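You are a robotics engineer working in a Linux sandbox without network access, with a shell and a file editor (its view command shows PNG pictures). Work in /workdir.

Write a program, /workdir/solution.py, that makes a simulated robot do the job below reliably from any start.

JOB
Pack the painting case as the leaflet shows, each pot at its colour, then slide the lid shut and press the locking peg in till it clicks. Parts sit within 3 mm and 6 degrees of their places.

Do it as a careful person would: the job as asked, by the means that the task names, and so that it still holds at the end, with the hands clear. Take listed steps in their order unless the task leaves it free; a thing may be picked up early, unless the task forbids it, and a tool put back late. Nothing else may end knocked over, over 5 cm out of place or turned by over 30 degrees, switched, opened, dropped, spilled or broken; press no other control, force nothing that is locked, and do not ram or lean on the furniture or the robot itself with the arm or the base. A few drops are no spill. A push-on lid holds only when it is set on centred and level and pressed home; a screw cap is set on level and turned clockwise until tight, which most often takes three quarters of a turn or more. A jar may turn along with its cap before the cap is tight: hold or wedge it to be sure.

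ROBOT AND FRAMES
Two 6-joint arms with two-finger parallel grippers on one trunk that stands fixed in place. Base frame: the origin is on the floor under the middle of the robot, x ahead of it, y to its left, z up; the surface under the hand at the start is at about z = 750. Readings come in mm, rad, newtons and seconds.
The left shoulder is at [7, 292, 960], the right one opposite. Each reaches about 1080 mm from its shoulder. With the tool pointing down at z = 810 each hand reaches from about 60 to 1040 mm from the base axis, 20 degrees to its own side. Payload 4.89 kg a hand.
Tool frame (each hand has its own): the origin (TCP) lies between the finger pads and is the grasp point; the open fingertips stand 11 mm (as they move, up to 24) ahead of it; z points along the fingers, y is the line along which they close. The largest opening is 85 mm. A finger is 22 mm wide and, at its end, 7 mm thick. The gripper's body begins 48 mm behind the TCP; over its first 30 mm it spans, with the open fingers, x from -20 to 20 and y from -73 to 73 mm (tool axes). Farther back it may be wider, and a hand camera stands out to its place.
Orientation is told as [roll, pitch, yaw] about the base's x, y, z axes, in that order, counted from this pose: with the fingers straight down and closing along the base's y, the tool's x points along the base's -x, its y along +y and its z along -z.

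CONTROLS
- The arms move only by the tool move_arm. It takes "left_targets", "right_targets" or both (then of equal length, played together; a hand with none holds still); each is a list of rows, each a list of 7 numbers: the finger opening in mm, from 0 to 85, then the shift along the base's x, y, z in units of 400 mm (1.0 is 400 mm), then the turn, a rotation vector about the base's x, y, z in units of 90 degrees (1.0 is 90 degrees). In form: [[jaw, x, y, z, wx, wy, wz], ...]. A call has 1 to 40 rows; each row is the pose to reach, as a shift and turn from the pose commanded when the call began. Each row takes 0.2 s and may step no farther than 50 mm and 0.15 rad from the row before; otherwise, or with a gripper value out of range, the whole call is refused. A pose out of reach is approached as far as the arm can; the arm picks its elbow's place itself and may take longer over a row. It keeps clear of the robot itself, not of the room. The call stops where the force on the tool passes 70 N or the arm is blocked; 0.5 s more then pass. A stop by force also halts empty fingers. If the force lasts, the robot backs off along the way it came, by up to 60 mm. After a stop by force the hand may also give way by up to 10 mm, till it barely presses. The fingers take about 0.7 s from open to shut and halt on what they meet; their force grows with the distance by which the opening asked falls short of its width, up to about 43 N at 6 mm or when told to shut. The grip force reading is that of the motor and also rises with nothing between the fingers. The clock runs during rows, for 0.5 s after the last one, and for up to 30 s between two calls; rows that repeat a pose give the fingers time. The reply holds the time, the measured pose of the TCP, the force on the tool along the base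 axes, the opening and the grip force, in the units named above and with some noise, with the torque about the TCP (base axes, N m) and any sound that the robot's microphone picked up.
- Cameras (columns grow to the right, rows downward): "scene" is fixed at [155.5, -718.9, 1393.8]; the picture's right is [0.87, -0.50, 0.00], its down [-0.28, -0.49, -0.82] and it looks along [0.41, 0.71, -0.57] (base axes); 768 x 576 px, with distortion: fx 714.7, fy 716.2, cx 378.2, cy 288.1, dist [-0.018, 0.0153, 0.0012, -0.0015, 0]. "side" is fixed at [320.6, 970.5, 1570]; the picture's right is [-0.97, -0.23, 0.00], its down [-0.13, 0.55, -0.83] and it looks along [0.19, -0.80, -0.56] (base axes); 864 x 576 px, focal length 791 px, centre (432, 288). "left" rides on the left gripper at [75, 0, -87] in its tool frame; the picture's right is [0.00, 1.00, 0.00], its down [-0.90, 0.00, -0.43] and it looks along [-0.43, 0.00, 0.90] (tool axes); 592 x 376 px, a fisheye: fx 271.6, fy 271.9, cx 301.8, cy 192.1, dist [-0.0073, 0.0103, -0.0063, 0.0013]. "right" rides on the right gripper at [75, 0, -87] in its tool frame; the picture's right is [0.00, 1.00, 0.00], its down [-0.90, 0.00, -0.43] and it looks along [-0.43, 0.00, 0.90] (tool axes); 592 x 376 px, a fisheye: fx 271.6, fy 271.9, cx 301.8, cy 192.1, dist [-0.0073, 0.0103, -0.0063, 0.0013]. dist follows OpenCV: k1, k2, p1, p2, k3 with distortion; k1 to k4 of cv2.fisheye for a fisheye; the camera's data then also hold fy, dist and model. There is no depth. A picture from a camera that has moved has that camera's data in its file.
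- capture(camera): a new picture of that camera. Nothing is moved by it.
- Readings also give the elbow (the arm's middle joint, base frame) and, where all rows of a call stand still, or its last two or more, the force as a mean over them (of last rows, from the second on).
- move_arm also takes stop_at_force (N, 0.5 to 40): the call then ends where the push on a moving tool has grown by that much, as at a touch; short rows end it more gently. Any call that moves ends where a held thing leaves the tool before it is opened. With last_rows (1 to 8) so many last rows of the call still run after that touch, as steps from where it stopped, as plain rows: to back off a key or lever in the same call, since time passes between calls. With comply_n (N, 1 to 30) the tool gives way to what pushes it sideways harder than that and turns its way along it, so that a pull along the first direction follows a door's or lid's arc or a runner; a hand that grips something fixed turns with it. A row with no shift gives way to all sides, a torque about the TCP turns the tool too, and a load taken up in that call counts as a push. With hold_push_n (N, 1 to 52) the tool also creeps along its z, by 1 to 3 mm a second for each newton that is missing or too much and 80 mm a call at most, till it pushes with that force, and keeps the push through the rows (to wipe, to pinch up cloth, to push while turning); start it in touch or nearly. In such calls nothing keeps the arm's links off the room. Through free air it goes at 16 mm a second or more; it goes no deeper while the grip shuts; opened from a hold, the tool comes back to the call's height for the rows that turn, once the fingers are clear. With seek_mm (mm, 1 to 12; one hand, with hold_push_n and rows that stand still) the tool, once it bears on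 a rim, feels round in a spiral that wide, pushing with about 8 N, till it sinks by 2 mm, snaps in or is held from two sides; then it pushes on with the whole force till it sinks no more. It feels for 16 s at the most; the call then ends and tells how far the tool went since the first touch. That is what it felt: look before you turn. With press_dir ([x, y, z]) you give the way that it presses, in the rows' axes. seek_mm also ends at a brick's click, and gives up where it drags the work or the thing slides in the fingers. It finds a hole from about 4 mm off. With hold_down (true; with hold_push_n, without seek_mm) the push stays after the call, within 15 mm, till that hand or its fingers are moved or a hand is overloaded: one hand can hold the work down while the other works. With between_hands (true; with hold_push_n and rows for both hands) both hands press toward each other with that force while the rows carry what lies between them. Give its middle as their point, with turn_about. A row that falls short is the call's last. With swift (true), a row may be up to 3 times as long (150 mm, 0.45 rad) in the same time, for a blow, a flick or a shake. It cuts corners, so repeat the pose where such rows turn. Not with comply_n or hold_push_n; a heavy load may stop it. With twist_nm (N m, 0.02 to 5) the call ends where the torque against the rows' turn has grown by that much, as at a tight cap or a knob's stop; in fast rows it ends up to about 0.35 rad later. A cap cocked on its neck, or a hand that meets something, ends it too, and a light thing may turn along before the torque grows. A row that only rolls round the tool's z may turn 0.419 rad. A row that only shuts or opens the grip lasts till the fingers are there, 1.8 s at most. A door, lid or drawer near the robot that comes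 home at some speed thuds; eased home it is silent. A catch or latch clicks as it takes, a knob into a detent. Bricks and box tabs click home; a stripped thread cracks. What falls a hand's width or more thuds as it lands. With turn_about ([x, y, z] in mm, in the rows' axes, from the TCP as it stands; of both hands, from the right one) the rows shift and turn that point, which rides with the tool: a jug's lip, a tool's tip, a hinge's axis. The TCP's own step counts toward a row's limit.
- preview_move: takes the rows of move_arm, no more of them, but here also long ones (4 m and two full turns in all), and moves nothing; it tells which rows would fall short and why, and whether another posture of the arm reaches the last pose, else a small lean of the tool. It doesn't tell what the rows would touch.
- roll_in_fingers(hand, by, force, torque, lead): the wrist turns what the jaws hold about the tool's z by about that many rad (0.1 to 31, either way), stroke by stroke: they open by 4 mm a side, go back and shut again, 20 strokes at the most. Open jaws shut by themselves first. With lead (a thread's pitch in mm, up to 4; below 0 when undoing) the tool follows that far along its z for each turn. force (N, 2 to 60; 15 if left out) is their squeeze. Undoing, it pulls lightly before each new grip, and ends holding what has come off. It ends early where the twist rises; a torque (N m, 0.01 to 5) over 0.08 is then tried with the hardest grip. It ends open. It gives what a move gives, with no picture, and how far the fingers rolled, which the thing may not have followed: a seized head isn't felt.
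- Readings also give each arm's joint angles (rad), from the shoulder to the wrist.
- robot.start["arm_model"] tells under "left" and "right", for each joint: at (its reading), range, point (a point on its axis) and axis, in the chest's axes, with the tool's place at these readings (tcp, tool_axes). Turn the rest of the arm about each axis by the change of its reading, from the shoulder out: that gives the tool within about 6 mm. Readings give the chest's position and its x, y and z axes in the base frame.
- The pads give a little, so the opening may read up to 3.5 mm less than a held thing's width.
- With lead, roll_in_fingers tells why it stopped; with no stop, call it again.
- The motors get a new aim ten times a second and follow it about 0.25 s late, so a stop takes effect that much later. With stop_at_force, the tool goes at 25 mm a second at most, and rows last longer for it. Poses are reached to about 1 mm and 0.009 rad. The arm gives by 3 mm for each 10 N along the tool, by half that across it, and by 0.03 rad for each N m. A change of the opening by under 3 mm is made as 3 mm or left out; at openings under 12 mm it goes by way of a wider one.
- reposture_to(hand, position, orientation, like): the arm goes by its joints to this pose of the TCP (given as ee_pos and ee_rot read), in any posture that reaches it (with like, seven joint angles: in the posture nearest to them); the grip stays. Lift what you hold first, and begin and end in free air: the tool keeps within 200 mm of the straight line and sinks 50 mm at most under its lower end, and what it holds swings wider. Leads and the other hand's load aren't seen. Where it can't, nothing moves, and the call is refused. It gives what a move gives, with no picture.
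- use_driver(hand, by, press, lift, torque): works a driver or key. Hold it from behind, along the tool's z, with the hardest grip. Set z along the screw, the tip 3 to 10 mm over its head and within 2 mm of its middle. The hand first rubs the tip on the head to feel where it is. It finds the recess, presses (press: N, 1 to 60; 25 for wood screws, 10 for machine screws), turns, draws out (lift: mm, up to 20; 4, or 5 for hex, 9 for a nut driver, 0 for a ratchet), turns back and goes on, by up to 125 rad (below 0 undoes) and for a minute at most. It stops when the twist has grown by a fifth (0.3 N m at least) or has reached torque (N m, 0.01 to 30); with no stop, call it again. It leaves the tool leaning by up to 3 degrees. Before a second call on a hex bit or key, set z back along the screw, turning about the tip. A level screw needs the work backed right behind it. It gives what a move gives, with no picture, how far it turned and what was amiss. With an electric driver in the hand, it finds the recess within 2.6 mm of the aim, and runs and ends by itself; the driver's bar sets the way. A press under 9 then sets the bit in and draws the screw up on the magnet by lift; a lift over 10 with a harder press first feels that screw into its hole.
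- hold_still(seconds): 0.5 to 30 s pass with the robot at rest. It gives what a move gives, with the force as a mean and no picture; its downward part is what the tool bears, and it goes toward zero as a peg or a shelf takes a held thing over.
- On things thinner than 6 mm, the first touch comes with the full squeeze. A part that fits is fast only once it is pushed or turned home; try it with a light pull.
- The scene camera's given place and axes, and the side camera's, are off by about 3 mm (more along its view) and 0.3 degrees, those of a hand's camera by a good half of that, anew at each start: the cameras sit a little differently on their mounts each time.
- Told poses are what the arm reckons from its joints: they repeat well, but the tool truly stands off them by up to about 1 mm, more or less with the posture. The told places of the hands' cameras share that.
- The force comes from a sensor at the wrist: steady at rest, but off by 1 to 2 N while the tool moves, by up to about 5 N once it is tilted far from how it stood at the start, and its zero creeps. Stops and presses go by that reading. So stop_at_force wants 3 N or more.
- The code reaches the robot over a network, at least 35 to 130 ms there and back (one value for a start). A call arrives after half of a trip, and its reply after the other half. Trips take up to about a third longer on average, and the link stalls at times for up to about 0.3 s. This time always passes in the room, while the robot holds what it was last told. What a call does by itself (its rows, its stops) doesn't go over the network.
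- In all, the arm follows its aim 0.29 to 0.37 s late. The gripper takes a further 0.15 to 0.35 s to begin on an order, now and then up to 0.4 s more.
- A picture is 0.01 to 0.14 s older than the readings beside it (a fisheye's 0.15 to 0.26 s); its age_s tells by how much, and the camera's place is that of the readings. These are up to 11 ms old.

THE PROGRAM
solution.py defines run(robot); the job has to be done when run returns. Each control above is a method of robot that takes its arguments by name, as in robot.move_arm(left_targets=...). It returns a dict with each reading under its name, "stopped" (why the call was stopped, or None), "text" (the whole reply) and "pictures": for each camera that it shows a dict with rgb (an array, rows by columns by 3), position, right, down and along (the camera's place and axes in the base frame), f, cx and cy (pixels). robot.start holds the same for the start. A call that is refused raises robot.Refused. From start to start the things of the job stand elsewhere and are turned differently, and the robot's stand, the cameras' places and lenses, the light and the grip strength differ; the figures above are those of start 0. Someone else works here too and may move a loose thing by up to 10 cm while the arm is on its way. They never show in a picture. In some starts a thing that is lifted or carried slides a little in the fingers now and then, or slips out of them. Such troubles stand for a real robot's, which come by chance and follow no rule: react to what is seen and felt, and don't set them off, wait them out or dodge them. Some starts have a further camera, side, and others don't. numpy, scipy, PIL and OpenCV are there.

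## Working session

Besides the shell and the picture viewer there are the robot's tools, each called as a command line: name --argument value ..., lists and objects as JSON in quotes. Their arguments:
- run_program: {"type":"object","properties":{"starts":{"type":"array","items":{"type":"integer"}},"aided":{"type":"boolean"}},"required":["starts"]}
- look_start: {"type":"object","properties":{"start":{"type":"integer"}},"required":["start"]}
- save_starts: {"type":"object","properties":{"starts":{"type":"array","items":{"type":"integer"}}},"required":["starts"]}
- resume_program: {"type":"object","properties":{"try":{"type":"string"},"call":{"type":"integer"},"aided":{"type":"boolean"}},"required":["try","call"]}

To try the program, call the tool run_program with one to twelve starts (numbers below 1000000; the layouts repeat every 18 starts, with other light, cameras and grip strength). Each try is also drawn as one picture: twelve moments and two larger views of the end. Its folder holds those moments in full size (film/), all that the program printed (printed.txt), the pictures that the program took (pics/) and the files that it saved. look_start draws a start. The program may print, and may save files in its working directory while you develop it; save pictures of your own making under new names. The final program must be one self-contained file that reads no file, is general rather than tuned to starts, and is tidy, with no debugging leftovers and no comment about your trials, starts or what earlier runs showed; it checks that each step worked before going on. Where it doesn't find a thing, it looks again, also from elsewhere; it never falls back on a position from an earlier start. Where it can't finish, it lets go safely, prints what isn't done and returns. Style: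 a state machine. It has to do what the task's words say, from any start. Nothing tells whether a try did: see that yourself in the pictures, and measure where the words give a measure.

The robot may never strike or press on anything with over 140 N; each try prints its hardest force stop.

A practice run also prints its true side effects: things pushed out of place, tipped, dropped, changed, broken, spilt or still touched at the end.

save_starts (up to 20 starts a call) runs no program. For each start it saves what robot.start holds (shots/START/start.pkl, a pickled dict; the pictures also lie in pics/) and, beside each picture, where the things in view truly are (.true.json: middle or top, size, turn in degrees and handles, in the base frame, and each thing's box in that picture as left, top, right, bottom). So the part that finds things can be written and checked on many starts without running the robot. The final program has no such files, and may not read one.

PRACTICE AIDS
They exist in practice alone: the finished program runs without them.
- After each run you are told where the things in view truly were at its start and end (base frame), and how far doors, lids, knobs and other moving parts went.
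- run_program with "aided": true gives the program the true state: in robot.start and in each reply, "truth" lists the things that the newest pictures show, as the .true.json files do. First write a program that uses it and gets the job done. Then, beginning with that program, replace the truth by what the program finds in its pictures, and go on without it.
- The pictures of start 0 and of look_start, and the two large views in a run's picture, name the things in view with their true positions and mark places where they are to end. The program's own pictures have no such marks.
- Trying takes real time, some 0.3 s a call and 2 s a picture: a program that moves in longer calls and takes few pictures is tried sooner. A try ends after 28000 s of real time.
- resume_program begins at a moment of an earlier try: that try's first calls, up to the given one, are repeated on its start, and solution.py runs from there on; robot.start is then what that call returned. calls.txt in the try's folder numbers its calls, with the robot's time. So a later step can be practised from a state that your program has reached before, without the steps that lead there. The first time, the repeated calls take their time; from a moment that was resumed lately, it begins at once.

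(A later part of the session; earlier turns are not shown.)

```bash
cd /workdir && cat src/a_geometry.py src/b_kit.py src/c_view.py
```

```text
"""Packs the painting case, slides its lid shut and presses the locking peg in.

Lengths are in mm, angles in degrees, forces in N; poses are 4 x 4 matrices in the base frame.
"""
import functools
import itertools
from dataclasses import dataclass

import cv2
import numpy as np
from scipy.spatial import ConvexHull, KDTree
from scipy.spatial.transform import Rotation

# ---------------------------------------------------------------------------------------------
# Geometry
# ---------------------------------------------------------------------------------------------

X, Y, Z = np.eye(3)


def turn(axis, degrees):
    return Rotation.from_rotvec(np.radians(degrees) * np.asarray(axis, float)).as_matrix()


def pose(position=(0, 0, 0), rotation=np.eye(3)):
    result = np.eye(4)
    result[:3, :3], result[:3, 3] = rotation, position
    return result


def inverse(frame):
    return pose(-frame[:3, :3].T @ frame[:3, 3], frame[:3, :3].T)


def carry(frame, points):
    return np.asarray(points, float) @ frame[:3, :3].T + frame[:3, 3]


def shifted(frame, shift):
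    return pose(frame[:3, 3] + shift, frame[:3, :3])


def nudged(frame, step):
    """The frame shifted by step[:3] and turned about its own origin by step[3:]."""
    return pose(frame[:3, 3] + step[:3], turn(step[3:], 1) @ frame[:3, :3])


def difference(frame, origin):
    """The step that nudges origin onto frame."""
    rotation = Rotation.from_matrix(frame[:3, :3] @ origin[:3, :3].T)
    return np.r_[frame[:3, 3] - origin[:3, 3], np.degrees(rotation.as_rotvec())]


def norm(vectors):
    return np.linalg.norm(vectors, axis=-1)


def unit(vectors):
    return vectors / np.maximum(norm(vectors), 1e-9)[..., None]


def angle_between(a, b):
    return np.degrees(np.arctan2(norm(np.cross(a, b)), np.dot(a, b)))


def shortest_turn(start, goal):
    axis = np.cross(start, goal)
    if norm(axis) < 1e-6:
        axis = np.cross(start, X if abs(start[0]) < 0.9 else Y)
    return turn(unit(axis), angle_between(start, goal))


def heading(vector):
    return np.degrees(np.arctan2(vector[1], vector[0]))


def circle(radius, z, count=28, centre=(0, 0)):
    angles = np.linspace(0, 2 * np.pi, count, endpoint=False)
    return np.c_[centre[0] + radius * np.cos(angles), centre[1] + radius * np.sin(angles),
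                 np.full(count, z)]


def box(xs, ys, zs):
    return np.array(list(itertools.product(xs, ys, zs)), float)


def prism(corners, zs):
    return np.array([(x, y, z) for x, y in corners for z in zs], float)


def lathe(*rings):
    """A convex body of revolution from (radius, z) pairs."""
    return np.vstack([circle(radius, z) for radius, z in rings])


def mirrored(*pieces, axis=0):
    flip = np.where(np.arange(3) == axis, -1, 1)
    return [*pieces, *(piece * flip for piece in pieces)]


def along_line(start, end, spacing):
    count = max(1, round(norm(np.subtract(end, start)) / spacing))
    return start + np.outer((np.arange(count) + 0.5) / count, np.subtract(end, start))


class Solid:
    """A union of convex pieces, each given by its corner points."""

    def __init__(self, pieces, spacing=2.0):
        self.pieces = pieces
        self.corners = np.vstack(pieces)
        planes, samples = [], []
        for piece in pieces:
            hull = ConvexHull(piece)
            planes.append(np.unique(hull.equations.round(5), axis=0))
            for face, neighbours in enumerate(hull.neighbors):
                for corner, other in enumerate(neighbours):
                    first, second = hull.equations[[face, other], :3]
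                    if other > face and first @ second < 0.9999:
                        start, end = piece[np.delete(hull.simplices[face], corner)]
                        samples += [(point, unit(end - start), first, second)
                                    for point in along_line(start, end, spacing)]
        most = max(map(len, planes))
        self.planes = np.array([np.resize(piece, (most, 4)) for piece in planes], np.float32)
        self.edges, self.tangents, self.first, self.second = np.swapaxes(samples, 0, 1)

    def distance(self, frame, points):
        """Rough distance of points from the surface; below zero inside."""
        local = carry(inverse(frame), points).astype(np.float32)
        heights = np.einsum('kmi,ni->nkm', self.planes[..., :3], local) + self.planes[..., 3]
        return heights.max(2).min(1)

    def blocks(self, frame, eye, points):
        """Which of the sight lines from eye to points pass through the solid."""
        start = carry(inverse(frame), eye).astype(np.float32)
        lines = carry(inverse(frame), points).astype(np.float32) - start
        height = self.planes[..., :3] @ start + self.planes[..., 3]
        rate = (lines @ self.planes[..., :3].reshape(-1, 3).T).reshape(-1, *height.shape) + 1e-9
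        crossing = -height / rate
        entry = np.where(rate < 0, crossing, 0).max(2)
        leave = np.where(rate > 0, crossing, 1).min(2)
        return (np.maximum(entry, 0) < np.minimum(leave, 1)).any(1)

    def outline(self, frame, eye):
        """Points of the outline as seen from eye and the outward directions, in own axes."""
        own_eye = carry(inverse(frame), eye)
        sight = self.edges - own_eye
        rim = (sight * self.first).sum(1) * (sight * self.second).sum(1) < 0
        points, sight = self.edges[rim], sight[rim]
        outward = unit(np.cross(self.tangents[rim], sight))
        outward *= np.sign((outward * (self.first + self.second)[rim]).sum(1))[:, None]
        free = ~self.blocks(np.eye(4), own_eye, points + 0.5 * outward + sight + 0.5 * outward)
        return points[free], outward[free]


# ---------------------------------------------------------------------------------------------
# The kit. Case axes: x across, y from the low front wall to the pots, z up from the underside.
# ---------------------------------------------------------------------------------------------

CASE_HEIGHT = 48
FRONT_WALL_HEIGHT = 39
TABLE_HEIGHT, BOARD_THICKNESS = 750, 9
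PEG_HOLE = np.array([0, -117, FRONT_WALL_HEIGHT])
WELLS = [(-24, 96), (24, 96), (-24, 62), (24, 62)]
RING_HEIGHT, RING_RADIUS = 13.2, 16.35
RIB_SLOTS = (-68, -2)
POT_COLOURS = ('red', 'green', 'blue', 'yellow')

WALLS = Solid([
    box((-66, 66), (-124, -110), (0, FRONT_WALL_HEIGHT)),
    box((-66, 66), (118, 124), (0, CASE_HEIGHT)),
    *mirrored(box((60, 66), (-124, 124), (0, FRONT_WALL_HEIGHT)),
              box((63, 66), (-124, 124), (0, 44)),
              prism([(66, -92), (63, -92), (60, -82), (60, 124), (66, 124)], (44, CASE_HEIGHT)),
              *(box((54, 60), (slot + side * 3.3, slot + side * 7.3), (0, 30))
                for slot in RIB_SLOTS for side in (-1, 1)))], spacing=6)
CASE = Solid([*WALLS.pieces, box((-66, 66), (-124, 124), (0, 5)),
              box((-60, 60), (42, 118), (0, 13))], spacing=6)
RING = Solid([lathe((RING_RADIUS + 1, RING_HEIGHT - 20.5), (RING_RADIUS + 1, RING_HEIGHT - 20))], 9)


@dataclass
class Kind:
    """A kind of part. Own axes: z up, or along a round part; the origin in its middle."""
    name: str
    body: Solid                 # what has the part's colour
    rests: list                 # (rotation, height of the origin) for each way it may rest
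    round: bool = False
    long_axis: np.ndarray = None
    plain: Solid = None         # pieces of another colour that stick out of the body
    marks: Solid = None         # pieces of another colour that are seen against the body

    def __post_init__(self):
        self.whole = Solid([piece for solid in (self.body, self.plain, self.marks) if solid
                            for piece in solid.pieces], spacing=4)
        self.length = np.ptp(self.whole.corners, axis=0).max()


LYING, UPSIDE_DOWN = turn(Y, 90), turn(X, 180)
RIB = Kind('rib', Solid([
    box((-59.5, 59.5), (-3, 3), (-13, -4)),
    box((-23.3, 23.3), (-3, 3), (-13, 3.5)),
    *mirrored(box((46.7, 59.5), (-3, 3), (-13, 13)), box((5.2, 23.3), (-3, 3), (-13, 13)))], 1.5),
    [(np.eye(3), 13), (turn(X, 90), 3)], long_axis=X)
POT = Kind('pot', Solid([lathe((12, -15.5), (13, -14.5), (13, 7.5)),
                         lathe((14, 7.5), (14, 14.7), (13.2, 15.5))]),
           [(np.eye(3), 15.5), (UPSIDE_DOWN, 15.5), (LYING, 13.5)], round=True,
           plain=Solid([lathe((13.2, 15.5), (13.2, 15.6))]))
CANDLE = Kind('candle', Solid([
    lathe((11, 66), (11, -30), (10.6, -34), (9.1, -40), (5.6, -48), (1.2, -55)),
    lathe((1.2, -55), (1.2, -64.5))]), [(LYING, 15)], round=True, long_axis=Z)
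BRUSH = Kind('brush', Solid([lathe((3.6, 69), (4.5, 68), (4.5, -35))]), [(LYING, 11)], round=True,
             long_axis=Z, plain=Solid([lathe((4.15, -35), (2.6, -53)),
                                       lathe((2.6, -53), (2.9, -57), (0.2, -69))]))
LID = Kind('lid', Solid([prism([(62.5, -121), (62.5, 113), (58.5, 121), (-58.5, 121),
                                (-62.5, 113), (-62.5, -121)], (-2, 2))], spacing=4),
           [(turn(Z, -90), 8)], long_axis=Y,
           marks=Solid([box((-7, 7), (-72.5, -12.5), (2, 18)),
                        lathe((3.75, 2), (3.75, 2.1)) + (0, -114, 0)]))
PEG = Kind('peg', Solid([lathe((7, 0), (7.5, 0.5), (7.5, 14.2), (5.7, 16)),
                         lathe((2, -16), (3, -14), (3, 0))]),
           [(np.eye(3), 16), (UPSIDE_DOWN, 16), (LYING, 7.5)], round=True,
           plain=Solid([lathe((5.7, 16), (5.7, 16.1))]))

# Ranges of hue, saturation and brightness (the board's is 1), once the board is made grey.
TINTS = {'red': ((-14, 14), (0.48, 2), (0.25, 9)),
         'green': ((85, 170), (0.28, 2), (0.2, 9)),
         'blue': ((195, 245), (0.25, 2), (0.2, 9)),
         'yellow': ((36, 66), (0.5, 2), (0.4, 9)),
         'brass': ((6, 66), (0.57, 2), (0.25, 9)),
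         'glint': ((45, 190), (-1, 2), (1.4, 9)),
         'purple': ((255, 295), (0.22, 2), (0.2, 9)),
         'pink': ((-62, -2), (0.11, 0.5), (0.5, 9)),
         'brown': ((8, 28.5), (0.24, 2), (0.15, 1.45)),
         'grey': ((-999, 999), (-1, 0.17), (0.45, 1.3)),
         'white': ((-999, 999), (-1, 0.17), (1.38, 9))}


def finger_reach(opening):
    """How far the fingertips stand ahead of the TCP."""
    return np.sqrt(57.5 ** 2 - (opening / 2 - 5.7) ** 2) - 33


@functools.lru_cache(maxsize=64)
def hand_solid(opening):
    """The gripper in tool axes."""
    tip, side = finger_reach(opening), opening / 2
    pad = box((-11, 11), (side, side + 7.5), (tip - 38, tip))
    back = np.vstack([box((-8, 8), (side, side + 9), [tip - 4]),
                      box((-8, 8), (side, side + 15), (tip - 20, tip - 45))])
    links = np.vstack([box((-16, 16), (side + 1, side + 14), [tip - 38]),
                       box((-18, 18), (side, side + 31), [tip - 47]),
                       box((-19, 19), (min(side, 14), 66), [-76])])
    body = [box((-20, 20), (-40, 40), (-80, -62)), lathe((39, -85), (42, -180))]
    return Solid([*mirrored(pad, back, links, axis=1), *body], spacing=5)


# ---------------------------------------------------------------------------------------------
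# Pictures
# ---------------------------------------------------------------------------------------------

STEEP = 46                  # the largest angle from the vertical at which parts are looked for


class Mount:
    """What is learnt about an arm: how far its readings are off, its camera's error and cast."""

    def __init__(self):
        self.offset = np.zeros(3)
        self.error = np.zeros(6)
        self.cast = np.ones(3)


class View:
    """One picture of a hand's fisheye camera."""

    def __init__(self, picture, mount, tool, opening):
        self.mount, self.tool, self.hand = mount, tool, hand_solid(opening)
        self.rgb = np.asarray(picture['rgb'], np.float32)
        axes = np.array([picture['right'], picture['down'], picture['along']]).T
        self.told = pose(picture['position'] + mount.offset, Rotation.from_matrix(axes).as_matrix())
        self.focus = np.array([picture['f'], picture['fy']])
        self.centre = np.array([picture['cx'], picture['cy']])
        self.distortion = np.r_[picture['dist'][::-1], 1]
        self.size = np.array(self.rgb.shape[1::-1])
        self.tints = {}
        balanced = cv2.GaussianBlur(self.rgb, (0, 0), 0.8) / mount.cast.astype(np.float32)
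        hue, saturation, value = cv2.split(cv2.cvtColor(balanced, cv2.COLOR_RGB2HSV))
        grey = ((saturation < 0.1) & (value > 70) & (value < 200))[:int(self.centre[1])]
        level = np.median(value[:len(grey)][grey]) if grey.sum() > 2000 else 125
        self.colour = (hue, saturation, value / min(level, 170))

    @property
    def frame(self):
        return self.told @ nudged(np.eye(4), self.mount.error)

    @property
    def eye(self):
        return self.frame[:3, 3]

    def project(self, points):
        local = carry(inverse(self.frame), points)
        radius = np.maximum(norm(local[..., :2]), 1e-9)
        angle = np.arctan2(radius, local[..., 2])
        scale = angle * np.polyval(self.distortion, angle ** 2) / radius
        return local[..., :2] * scale[..., None] * self.focus + self.centre

    def rays(self, pixels):
        offset = (np.asarray(pixels, float) - self.centre) / self.focus
        angle = bent = norm(offset)
        for _ in range(5):
            angle = bent / np.polyval(self.distortion, angle ** 2)
        local = np.concatenate([unit(offset) * np.sin(angle)[..., None],
                                np.cos(angle)[..., None]], -1)
        return local @ self.frame[:3, :3].T

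    def on_plane(self, pixels, height):
        rays = self.rays(pixels)
        return self.eye + rays * ((height - self.eye[2]) / np.minimum(rays[..., 2:], -0.05))

    def covers(self, pixels, margin=5):
        """Which pixels lie in the picture and within the lens's circle."""
        inside = ((pixels >= margin) & (pixels < self.size - margin)).all(-1)
        return inside & (norm(pixels - self.centre) < self.focus[0] - margin)

    def sees(self, points, screens=(), margin=5):
        """Which points are in the picture and hidden neither by the hand nor by screens."""
        seen = self.covers(self.project(points), margin)
        for solid, frame in [(self.hand, self.tool), *screens]:
            seen[seen] = ~solid.blocks(frame, self.eye, points[seen])
        return seen

    def faces(self, point, limit=STEEP):
        """Whether a point is seen steeply enough to tell what lies there."""
        return angle_between(self.eye - point, Z) < limit

    def mask(self, solid, frame, margin=2):
        """The pixels that a solid covers."""
        mask = np.zeros(self.rgb.shape[:2], np.uint8)
        for piece in solid.pieces:
            corners = carry(frame, piece)
            between = (corners[:8, None] + corners[None, -8:]).reshape(-1, 3) / 2
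            hull = cv2.convexHull(np.rint(self.project(np.vstack([corners, between])))
                                  .astype(np.int32))
            cv2.fillConvexPoly(mask, hull, 1)
        return cv2.dilate(mask, np.ones((2 * margin + 1,) * 2)) > 0

    def tint(self, name):
        """How well each pixel matches a colour, from 0 to 1."""
        if name not in self.tints:
            hue, saturation, brightness = self.colour
            middle = np.mean(TINTS[name][0])
            channels = ((hue - middle + 180) % 360 - 180 + middle, saturation, brightness)
            share = 1
            for values, (low, high), soft in zip(channels, TINTS[name], (5, 0.1, 0.25)):
                share = share * np.clip(np.minimum(values - low, high - values) / soft + 0.5, 0, 1)
            if name == 'brass':
                rimmed = cv2.blur((share > 0.5).astype(np.float32), (25, 25)) > 0.03
                share = np.maximum(share, rimmed * np.maximum(*map(self.tint, ('glint', 'white'))))
                share = cv2.morphologyEx(share, cv2.MORPH_CLOSE, np.ones((4, 4)))
            self.tints[name] = share.astype(np.float32)
        return self.tints[name]

    def normals(self, points, tangents, outward):
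        """Pixel positions of edge points, and the edge's outward normals in the picture."""
        pixels = self.project(points)
        along = unit(self.project(points + 0.1 * tangents) - pixels)
        normals = along[:, ::-1] * (1, -1)
        side = ((self.project(points + 0.1 * outward) - pixels) * normals).sum(1)
        return pixels, normals * np.sign(side)[:, None]


def sample(image, pixels):
    pixels = np.asarray(pixels, np.float32)
    grid = pixels.reshape(len(pixels), -1, 2)
    values = cv2.remap(image, grid, None, cv2.INTER_LINEAR, borderMode=cv2.BORDER_REPLICATE)
    return values.reshape(pixels.shape[:-1] + image.shape[2:])


def profiles(image, pixels, normals, reach):
    """The image along the normals, at half-pixel steps out to reach on both sides."""
    steps = np.arange(-2 * reach, 2 * reach + 1) / 2
    return sample(image, pixels[:, None] + steps[:, None] * normals[:, None])


def falls(lines, width):
    """How much each profile falls at every step, smoothed over about width pixels."""
    steps = np.arange(-4 * width, 4 * width + 1)
    kernel = -steps * np.exp(-0.5 * (steps / (1.4 * width)) ** 2)
    kernel = (2 * kernel / np.abs(kernel).sum()).astype(np.float32)
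    return cv2.filter2D(lines.astype(np.float32), -1, kernel[None],
                        borderType=cv2.BORDER_REPLICATE)


def strongest(response, reach):
    """Offset in pixels and height of each row's peak within reach of its middle."""
    middle, span = response.shape[1] // 2, int(2 * reach)
    steps = np.arange(-span, span + 1)
    index = (response[:, middle + steps] * (1 - 0.4 * (steps / span) ** 2)).argmax(1)
    rows, column = np.arange(len(response)), middle + steps[index]
    for _ in range(2):
        column = np.clip(column + np.sign(response[rows, column + 1] - response[rows, column - 1])
                         .astype(int) * (np.maximum(response[rows, column + 1],
                                                    response[rows, column - 1])
                                         > response[rows, column]), 1, 2 * middle - 1)
    before, peak, after = (response[rows, column + step] for step in (-1, 0, 1))
    fraction = np.clip(0.5 * (before - after) / np.minimum(before - 2 * peak + after, -1e-6), -1, 1)
    return (column + fraction - middle) / 2, peak


def solve(residuals, start, spread, scale):
    """One robust Gauss-Newton descent of residuals(x) -> (errors, weights), x drawn to zero."""
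    x = np.array(start, float)
    errors, weights = residuals(x)
    slopes = np.column_stack([(residuals(x + 0.02 * step)[0] - errors) / 0.02
                              for step in np.eye(len(x))])
    step = np.zeros(len(x))
    for tolerance in (4 * scale, 2 * scale, scale, scale, scale):
        trust = weights / (1 + ((errors + slopes @ step) / tolerance) ** 2) ** 2
        stiffness = slopes.T @ (trust[:, None] * slopes) + np.diag(1 / np.square(spread))
        step = -np.linalg.solve(stiffness, slopes.T @ (trust * errors) + x / np.square(spread))
    return x + step


def blobs(shares):
    """The pixels of each patch of colour, largest first."""
    mask = cv2.morphologyEx((shares > 0.5).astype(np.uint8), cv2.MORPH_OPEN, np.ones((2, 2)))
    mask = cv2.morphologyEx(mask, cv2.MORPH_CLOSE, np.ones((5, 5)))
    _, labels, stats, _ = cv2.connectedComponentsWithStats(mask)
    for index in 1 + np.argsort(-stats[1:, cv2.CC_STAT_AREA]):
        if stats[index, cv2.CC_STAT_AREA] >= 30:
            yield np.argwhere(labels == index)[:, ::-1]
```

```bash
cd /workdir && cat src/e_case.py src/f_parts.py src/g_arm.py
```

```text
# ---------------------------------------------------------------------------------------------
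# Finding the case
# ---------------------------------------------------------------------------------------------


def case_edges():
    """Rims, peg hole and rings: points, tangents, outward directions, kinds of contrast."""
    top, wall = CASE_HEIGHT, FRONT_WALL_HEIGHT
    lines = [((-63, -124, wall), (63, -124, wall), -Y, 'outer'),
             ((-58, -110, wall), (58, -110, wall), Y, 'inner'),
             ((-64, 124, top), (64, 124, top), Y, 'outer'),
             ((-58, 118, top), (58, 118, top), -Y, 'inner'),
             ((-58, 42, 13), (58, 42, 13), -Y, 'inner')]
    for side in (-1, 1):
        lines += [((66 * side, -90, top), (66 * side, 122, top), side * X, 'outer'),
                  ((66 * side, -123, 44), (66 * side, -98, 44), side * X, 'outer')]
    rows = [(point, unit(np.subtract(end, start)), outward, kind)
            for start, end, outward, kind in lines for point in along_line(start, end, 3)]
    for spoke in circle(1, 0, 32):
        tangent = np.cross(Z, spoke)
        rows.append((PEG_HOLE + 3.35 * spoke, tangent, -spoke, 'hole'))
        rows += [((*well, RING_HEIGHT) + RING_RADIUS * spoke, tangent, -spoke, 'ring')
                 for well in WELLS]
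    return [np.array(column) for column in zip(*rows)]


CASE_EDGES = case_edges()


def case_contrast(view, case, screens, reach):
    """The case's visible edge points, and how the picture darkens across each of them."""
    points, tangents, outward, kinds = CASE_EDGES
    placed, rotation = carry(case, points), case[:3, :3]
    tangents, outward = tangents @ rotation.T, outward @ rotation.T
    seen = (kinds != 'inner') | ((outward * unit(view.eye - placed)).sum(1) > 0.1)
    for side in (-1.5, 1.5):
        seen[seen] = view.sees((placed + side * outward + Z)[seen], [(CASE, case), *screens])
    if not seen.any():
        return points[:0], np.zeros((0, 2)), np.zeros((0, 2)), np.zeros((0, 4 * reach + 1))
    pixels, normals = view.normals(placed[seen], tangents[seen], outward[seen])
    colours = profiles(view.rgb / view.mount.cast.astype(np.float32), pixels, normals, reach) + 8
    lines = np.where((kinds[seen] == 'ring')[:, None], colours.min(2), colours[..., 1])
    return points[seen], pixels, normals, falls(lines, 1) / cv2.dilate(lines, np.ones((1, 11)))


def search_case(view, case, screens, span):
    """The best of a grid of shifts and turns of the case, as a step for nudged."""
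    points, pixels, normals, response = case_contrast(view, case, screens, 4 * span)
    if not len(points):
        return np.zeros(6)
    free = np.eye(6)[[0, 1, 2, 5]]
    slopes = np.array([((view.project(carry(nudged(case, step), points)) - pixels)
                        * normals).sum(1) for step in free])
    shifts = np.linspace(-span, span, 4 * span + 1)
    grid = np.array(list(itertools.product(shifts, shifts, [0], shifts[::4] * 0.3)))
    columns = np.clip(np.rint(2 * grid @ slopes).astype(int) + 8 * span, 0, 16 * span)
    scores = np.clip(response, -0.15, 0.25)[np.arange(len(points)), columns].sum(1)
    return grid[scores.argmax()] @ free


def case_matches(view, case, screens, reach):
    points, pixels, normals, response = case_contrast(view, case, screens, reach + 4)
    offsets, heights = strongest(response, reach)
    return points, pixels + offsets[:, None] * normals, normals, np.clip(heights / 0.2, 0, 1)


def match_errors(view, frame, matches):
    points, found, normals, weights = matches
    return ((view.project(carry(frame, points)) - found) * normals).sum(1), weights


def support(errors, weights):
    """The share of the expected edge that is there."""
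    return np.mean((np.abs(errors) < 1.3) & (weights > 0.3)) if len(errors) > 20 else 0.0


def fit_case(view, guess, screens=(), span=6):
    """The case's pose near a guess, at the guess's height, and its support."""
    spread = (20, 20, 0.3, 0.01, 0.01, 5)
    step = search_case(view, guess, screens, span)
    for reach in (3, 2, 2):
        matches = case_matches(view, nudged(guess, step), screens, reach)
        step = solve(lambda x: match_errors(view, nudged(guess, x), matches), step, spread, 0.7)
    case = nudged(guess, step)
    return case, support(*match_errors(view, case, matches))


def calibrate(views, guess, screens=()):
    """Fits the case and the camera's mounting error to views from several sides."""
    mount = views[0].mount
    spread = (20, 20, 6, 0.01, 0.01, 5, 6, 6, 6, 0.7, 0.7, 0.7)

    def errors(x, matches):
        mount.error = x[6:]
        return np.hstack([match_errors(view, nudged(guess, x[:6]), own)
                          for view, own in zip(views, matches)])

    x = np.r_[np.zeros(6), mount.error]
    cases = [fit_case(view, guess, screens, 8)[0] for view in views]
    for reach in (3, 3, 2, 2):
        matches = [case_matches(view, case, screens, reach) for view, case in zip(views, cases)]
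        for _ in range(2):
            x = solve(lambda x: errors(x, matches), x, spread, reach - 1.3)
        mount.error, cases = x[6:], [nudged(guess, x[:6])] * len(views)
    return cases[0], support(*errors(x, matches))


def spot_case(view):
    """Looks for the four coloured wells. Gives the case's pose, or None."""
    base = TABLE_HEIGHT + BOARD_THICKNESS
    spots = []
    for colour in POT_COLOURS:
        for pixels in itertools.islice(blobs(view.tint(colour)), 5):
            points = view.on_plane(pixels, base + RING_HEIGHT - 4)[:, :2]
            if 15 < np.ptp(points, axis=0).max() < 45:
                spots.append(points.mean(0))
    best, wells = (None, 0.6), np.c_[WELLS, np.zeros(4)]
    for first, second in itertools.permutations(spots, 2):
        if abs(norm(second - first) - norm(wells[1] - wells[0])) < 6:
            rotation = turn(Z, heading(second - first))
            case = pose((*first, base) - rotation @ wells[0], rotation)
            gaps = norm(carry(case, wells)[:, None, :2] - np.array(spots)).min(1)
            if (gaps < 8).all():
                best = max(best, fit_case(view, case, span=8), key=lambda result: result[1])
    return best[0]


def board_cast(view, case):
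    """The colour of the grey board around the case."""
    grid = box(np.arange(-150, 111, 5), np.arange(-250, 251, 5), [0])
    points = carry(case, grid)
    colours = sample(view.rgb, view.project(points[view.sees(points, [(CASE, case)])]))
    grey = colours[(np.ptp(colours, axis=1) < 0.2 * colours.max(1)) & (colours.max(1) > 70)
                   & (colours.max(1) < 210)]
    return np.median(grey / grey.mean(1, keepdims=True), axis=0) if len(grey) > 50 else np.ones(3)


def well_colours(view, case):
    """The colour of each well, in the order of WELLS."""
    floors = [view.project(carry(case, circle(5, RING_HEIGHT - 6, 12, well))) for well in WELLS]
    return max(itertools.permutations(POT_COLOURS), key=lambda colours: sum(
        sample(view.tint(colour), floor).mean() for colour, floor in zip(colours, floors)))


# ---------------------------------------------------------------------------------------------
# Finding the parts
# ---------------------------------------------------------------------------------------------

EDGE_BLUR = 0.3             # by how many pixels blur may swell or shrink a part


def part_outline(kind, frame, eye):
    """Outline points and outward directions in own axes, and on which side the colour lies."""
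    own_eye, rows = carry(inverse(frame), eye), []
    for solid, side in ((kind.body, 1), (kind.plain, 0), (kind.marks, -1)):
        if solid:
            points, outward = solid.outline(frame, eye)
            probes = points + 0.5 * outward + 0.7 * unit(own_eye - points)
            shown = ~kind.whole.blocks(np.eye(4), own_eye, probes)
            rows.append((points[shown], outward[shown], np.full(shown.sum(), side)))
    return [np.concatenate(column) for column in zip(*rows)]


def outline_matches(view, kind, tint, frame, screens, reach, fine):
    """Where the picture shows the outline: by the part's colour, or finely by any contrast."""
    points, outward, sides = part_outline(kind, frame, view.eye)
    placed, outward = carry(frame, points), outward @ frame[:3, :3].T
    sight = unit(placed - view.eye)
    seen = view.sees(placed + 1.2 * outward - 2 * sight, screens)
    seen[seen] = view.sees((placed - outward - 2 * sight)[seen], screens)
    if not seen.any():
        return points[:0], np.zeros((0, 2)), np.zeros((0, 2)), np.zeros(0)
    points, placed, outward, sides = points[seen], placed[seen], outward[seen], sides[seen]
    pixels, normals = view.normals(placed, np.cross(outward, sight[seen]), outward)
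    if fine:
        colours = profiles(view.rgb, pixels, normals, reach + 3)
        middle = colours.shape[1] // 2
        contrast = colours[:, middle - 6:middle - 1].mean(1) - colours[:, middle + 2:middle + 7].mean(1)
        offsets, heights = strongest(falls((colours * unit(contrast)[:, None]).sum(2), 1), reach)
        weights = np.clip(heights / 25 - 0.15, 0, 1)
    else:
        shares = profiles(view.tint(tint), pixels, normals, reach + 5) * sides[:, None]
        offsets, heights = strongest(falls(shares, 2), reach)
        weights = np.clip(heights / 0.5, 0, 1)
    return points, pixels + offsets[:, None] * normals, normals, weights


def colour_fill(view, kind, tint, frame, screens):
    """How much of the part's colour the picture shows just inside the outline."""
    points, outward, sides = part_outline(kind, frame, view.eye)
    probes = carry(frame, (points - 2 * outward)[sides > 0])
    probes = probes[view.sees(probes + 3 * unit(view.eye - probes), screens)]
    return sample(view.tint(tint), view.project(probes)).mean() if len(probes) > 5 else 0.0


def fit_part(views, kind, tint, guess, spread, screens=(), reaches=(8, 4), axes=np.eye(3)):
    """The part's pose near a guess and how well it fits, from 0 to 1.

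    spread tells how far the pose may stray along and about the given axes.
    """
    def placed(x):
        return nudged(guess, np.r_[axes @ x[:3], axes @ x[3:6]])

    def errors(x):
        misses, weights = np.hstack([match_errors(view, placed(x), own)
                                     for view, own in zip(views, matches)])
        return misses + x[6], weights

    x = np.zeros(7)
    for reach, fine in [(reach, False) for reach in reaches] + [(2, True)] * 2:
        matches = [outline_matches(view, kind, tint, placed(x), screens, reach, fine)
                   for view in views]
        x = solve(errors, x, np.r_[1.5 * np.array(spread), EDGE_BLUR], 0.7 if fine else reach / 3)
    misses, weights = errors(x)
    if len(misses) < 12:
        return placed(x), 0.0
    edge = np.mean(np.minimum(2 * weights, 1) / (1 + (misses / 0.9) ** 2))
    fill = min(colour_fill(view, kind, tint, placed(x), screens)
               for view, own in zip(views, matches) if len(own[0]) >= 6)
    return placed(x), edge * min(1.0, fill / 0.45)


def likeness(view, kind, tint, frame):
    """How well a part's colour fills its shape in the picture and ends around it, from 0 to 1."""
    hidden = view.mask(view.hand, view.tool)
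    inside = ~cv2.dilate((~view.mask(kind.body, frame, 0)).astype(np.uint8), None).astype(bool)
    if kind.marks:
        inside &= ~view.mask(kind.marks, frame)
    around = view.mask(kind.whole, frame, 4) & ~view.mask(kind.whole, frame, 2)
    fill, spill = (view.tint(tint)[area & ~hidden].sum() / max(1, (area & ~hidden).sum())
                   for area in (inside, around))
    return min(1, fill / 0.75) * (1 - spill)


def guesses(view, kind, shares, pixels, floor):
    """Resting poses that could explain a patch of colour, each with its merit."""
    for rotation, height in kind.rests:
        spots = view.on_plane(pixels[::1 + len(pixels) // 1500], floor + height)
        centre = spots.mean(0)
        along = np.r_[np.linalg.eigh(np.cov(spots[:, :2].T))[1][:, 1], 0]
        if kind.long_axis is not None:
            yaws, span = heading(along) + np.array([0, 180]), 48
        else:
            yaws, span = np.arange(0, 360, 30 if abs(rotation[2, 2]) < 0.5 else 360), 12
        shifts = np.array([a * along + b * np.cross(Z, along) for a, b in
                           itertools.product(np.arange(-span, span + 1, 2), np.arange(-12, 13, 2))])
        for yaw in yaws:
            frame = pose(centre, turn(Z, yaw) @ rotation)
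            points, outward, sides = part_outline(kind, frame, view.eye)
            outward = 2.5 * outward * sides[:, None]
            picked = np.flatnonzero(sides)[::1 + len(sides) // 60]
            inner, outer = (sample(shares, view.project(
                carry(frame, (points + side * outward)[picked]) + shifts[:, None])).mean(1)
                for side in (-1, 1))
            best = np.argmax(inner - outer)
            yield (inner - outer)[best], shifted(frame, shifts[best])


def best_fit(views, kind, tint, starts, screens):
    """The best of the fits from several starts. Two views also tell height and tilt."""
    spread = (20, 20, 6, 2, 2, 15) if len(views) == 1 else (20, 20, 20, 10, 10, 15)

    def merit(result):
        frame, quality = result
        rise = 0 if kind.long_axis is Z else frame[2, 2]
        doubt = 1 if len(views) == 1 else 0.25
        return quality + doubt * (0.06 * (rise > 0.9) - 0.14 * (rise < -0.9))

    return max((fit_part(views, kind, tint, start, spread, screens) for start in starts),
               key=merit, default=(None, 0.0))


# ---------------------------------------------------------------------------------------------
# The arms
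# ---------------------------------------------------------------------------------------------

DOWN = np.diag([-1.0, 1.0, -1.0])
WIDE_OPEN = 85
AIM_STEP = np.array([0.65] * 3 + [0.35] * 3)    # the arm stands this far off its aim at most
SHOULDER = np.array([7, 292, 960])


class Setback(Exception):
    """A step didn't work, and the part has to be looked for again."""


def upright_tool(position, yaw):
    return pose(position, turn(Z, yaw) @ DOWN)


def lean_and_yaw(tool):
    """A tool's orientation as a rotation vector that leans it after a turn about the vertical."""
    lean = shortest_turn(-Z, tool[:3, 2])
    return np.r_[np.degrees(Rotation.from_matrix(lean).as_rotvec()), heading(-lean.T @ tool[:3, 0])]


def path(start, goal, pace, twist):
    """Even steps from one tool pose to another, which never wind the wrist past its stop."""
    first, last = lean_and_yaw(start), lean_and_yaw(goal)
    shift = goal[:3, 3] - start[:3, 3]
    count = max(1, int(np.ceil(max(norm(shift) / pace, norm(last - first) / twist))))
    for share in np.arange(1, count + 1) / count:
        angles = first + share * (last - first)
        yield pose(start[:3, 3] + share * shift, turn(angles[:3], 1) @ turn(Z, angles[3]) @ DOWN)


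class Arm:
    """One arm with its gripper and camera. All arms share the newest readings."""

    def __init__(self, robot, side, readings):
        self.robot, self.side, self.readings = robot, side, readings
        self.sign = 1 if side == 'left' else -1
        self.mount = Mount()
        self.opening = WIDE_OPEN
        self.gripped_width = None
        self.aim = self.tool

    def read(self, name):
        return np.array(self.readings[f'{self.side}_{name}'], float)

    @property
    def tool(self):
        rotation = Rotation.from_euler('xyz', self.read('ee_rot')).as_matrix()
        return pose(self.read('ee_pos') + self.mount.offset, rotation @ DOWN)

    @property
    def width(self):
        return float(np.clip(self.read('width'), 0, WIDE_OPEN))

    def can_turn_to(self, tool):
        """Whether the wrist keeps clear of its stop in a tool pose."""
        yaw = lean_and_yaw(tool)[3]
        bearing = heading(tool[:3, 3] - SHOULDER * (1, self.sign, 1))
        return abs(yaw) < 160 and abs(yaw - bearing) < 150

    def move(self, *goals, opening=None, pace=45, twist=8, rest=0, **options):
        """Goes through the goals at pace mm and twist degrees a row. Tells if it was stopped."""
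        if opening is not None:
            self.opening = opening
        stops = [self.aim, *(goals or [self.aim])]
        steps = [step for leg in itertools.pairwise(stops) for step in path(*leg, pace, twist)]
        steps += steps[-1:] * rest
        while steps:
            offsets = [difference(step, self.aim) for step in steps[:40]]
            offsets = list(itertools.takewhile(lambda offset: norm(offset[3:]) < 160, offsets))
            rows = [[float(self.opening), *(offset[:3] / 400).tolist(), *(offset[3:] / 90).tolist()]
                    for offset in offsets]
            self.readings.update(self.robot.move_arm(**{f'{self.side}_targets': rows}, **options))
            if goals:
                self.follow(steps[len(rows) - 1])
            self.check_grip()
            if self.readings['stopped']:
                return True
            steps = steps[len(rows):]
        return False

    def follow(self, goal):
        """Keeps track of the arm's aim, which is reset where it stops or falls short."""
        miss = difference(self.tool, goal)
        if not self.readings['stopped'] and norm(self.read('force')) > 4:
            self.aim = goal
        elif self.readings['stopped'] or norm(miss[:3]) > 5:
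            self.aim = self.tool
        else:
            self.aim = nudged(goal, miss - np.clip(miss, -AIM_STEP, AIM_STEP))

    def check_grip(self):
        if self.gripped_width is not None and self.width < self.gripped_width - 3.5:
            self.gripped_width = None
            raise Setback('it slipped out of the fingers')

    def reach(self, *goals, **options):
        """A move through free air that has to arrive."""
        stopped = self.move(*goals, **options)
        miss = difference(goals[-1], self.tool)
        if stopped or norm(miss[:3]) > 8 or norm(miss[3:]) > 4:
            raise Setback('the hand could not get there')

    def view(self, picture):
        return View(picture, self.mount, self.tool, self.width)

    def look(self):
        return self.view(self.robot.capture(camera=self.side)['pictures'][self.side])
```

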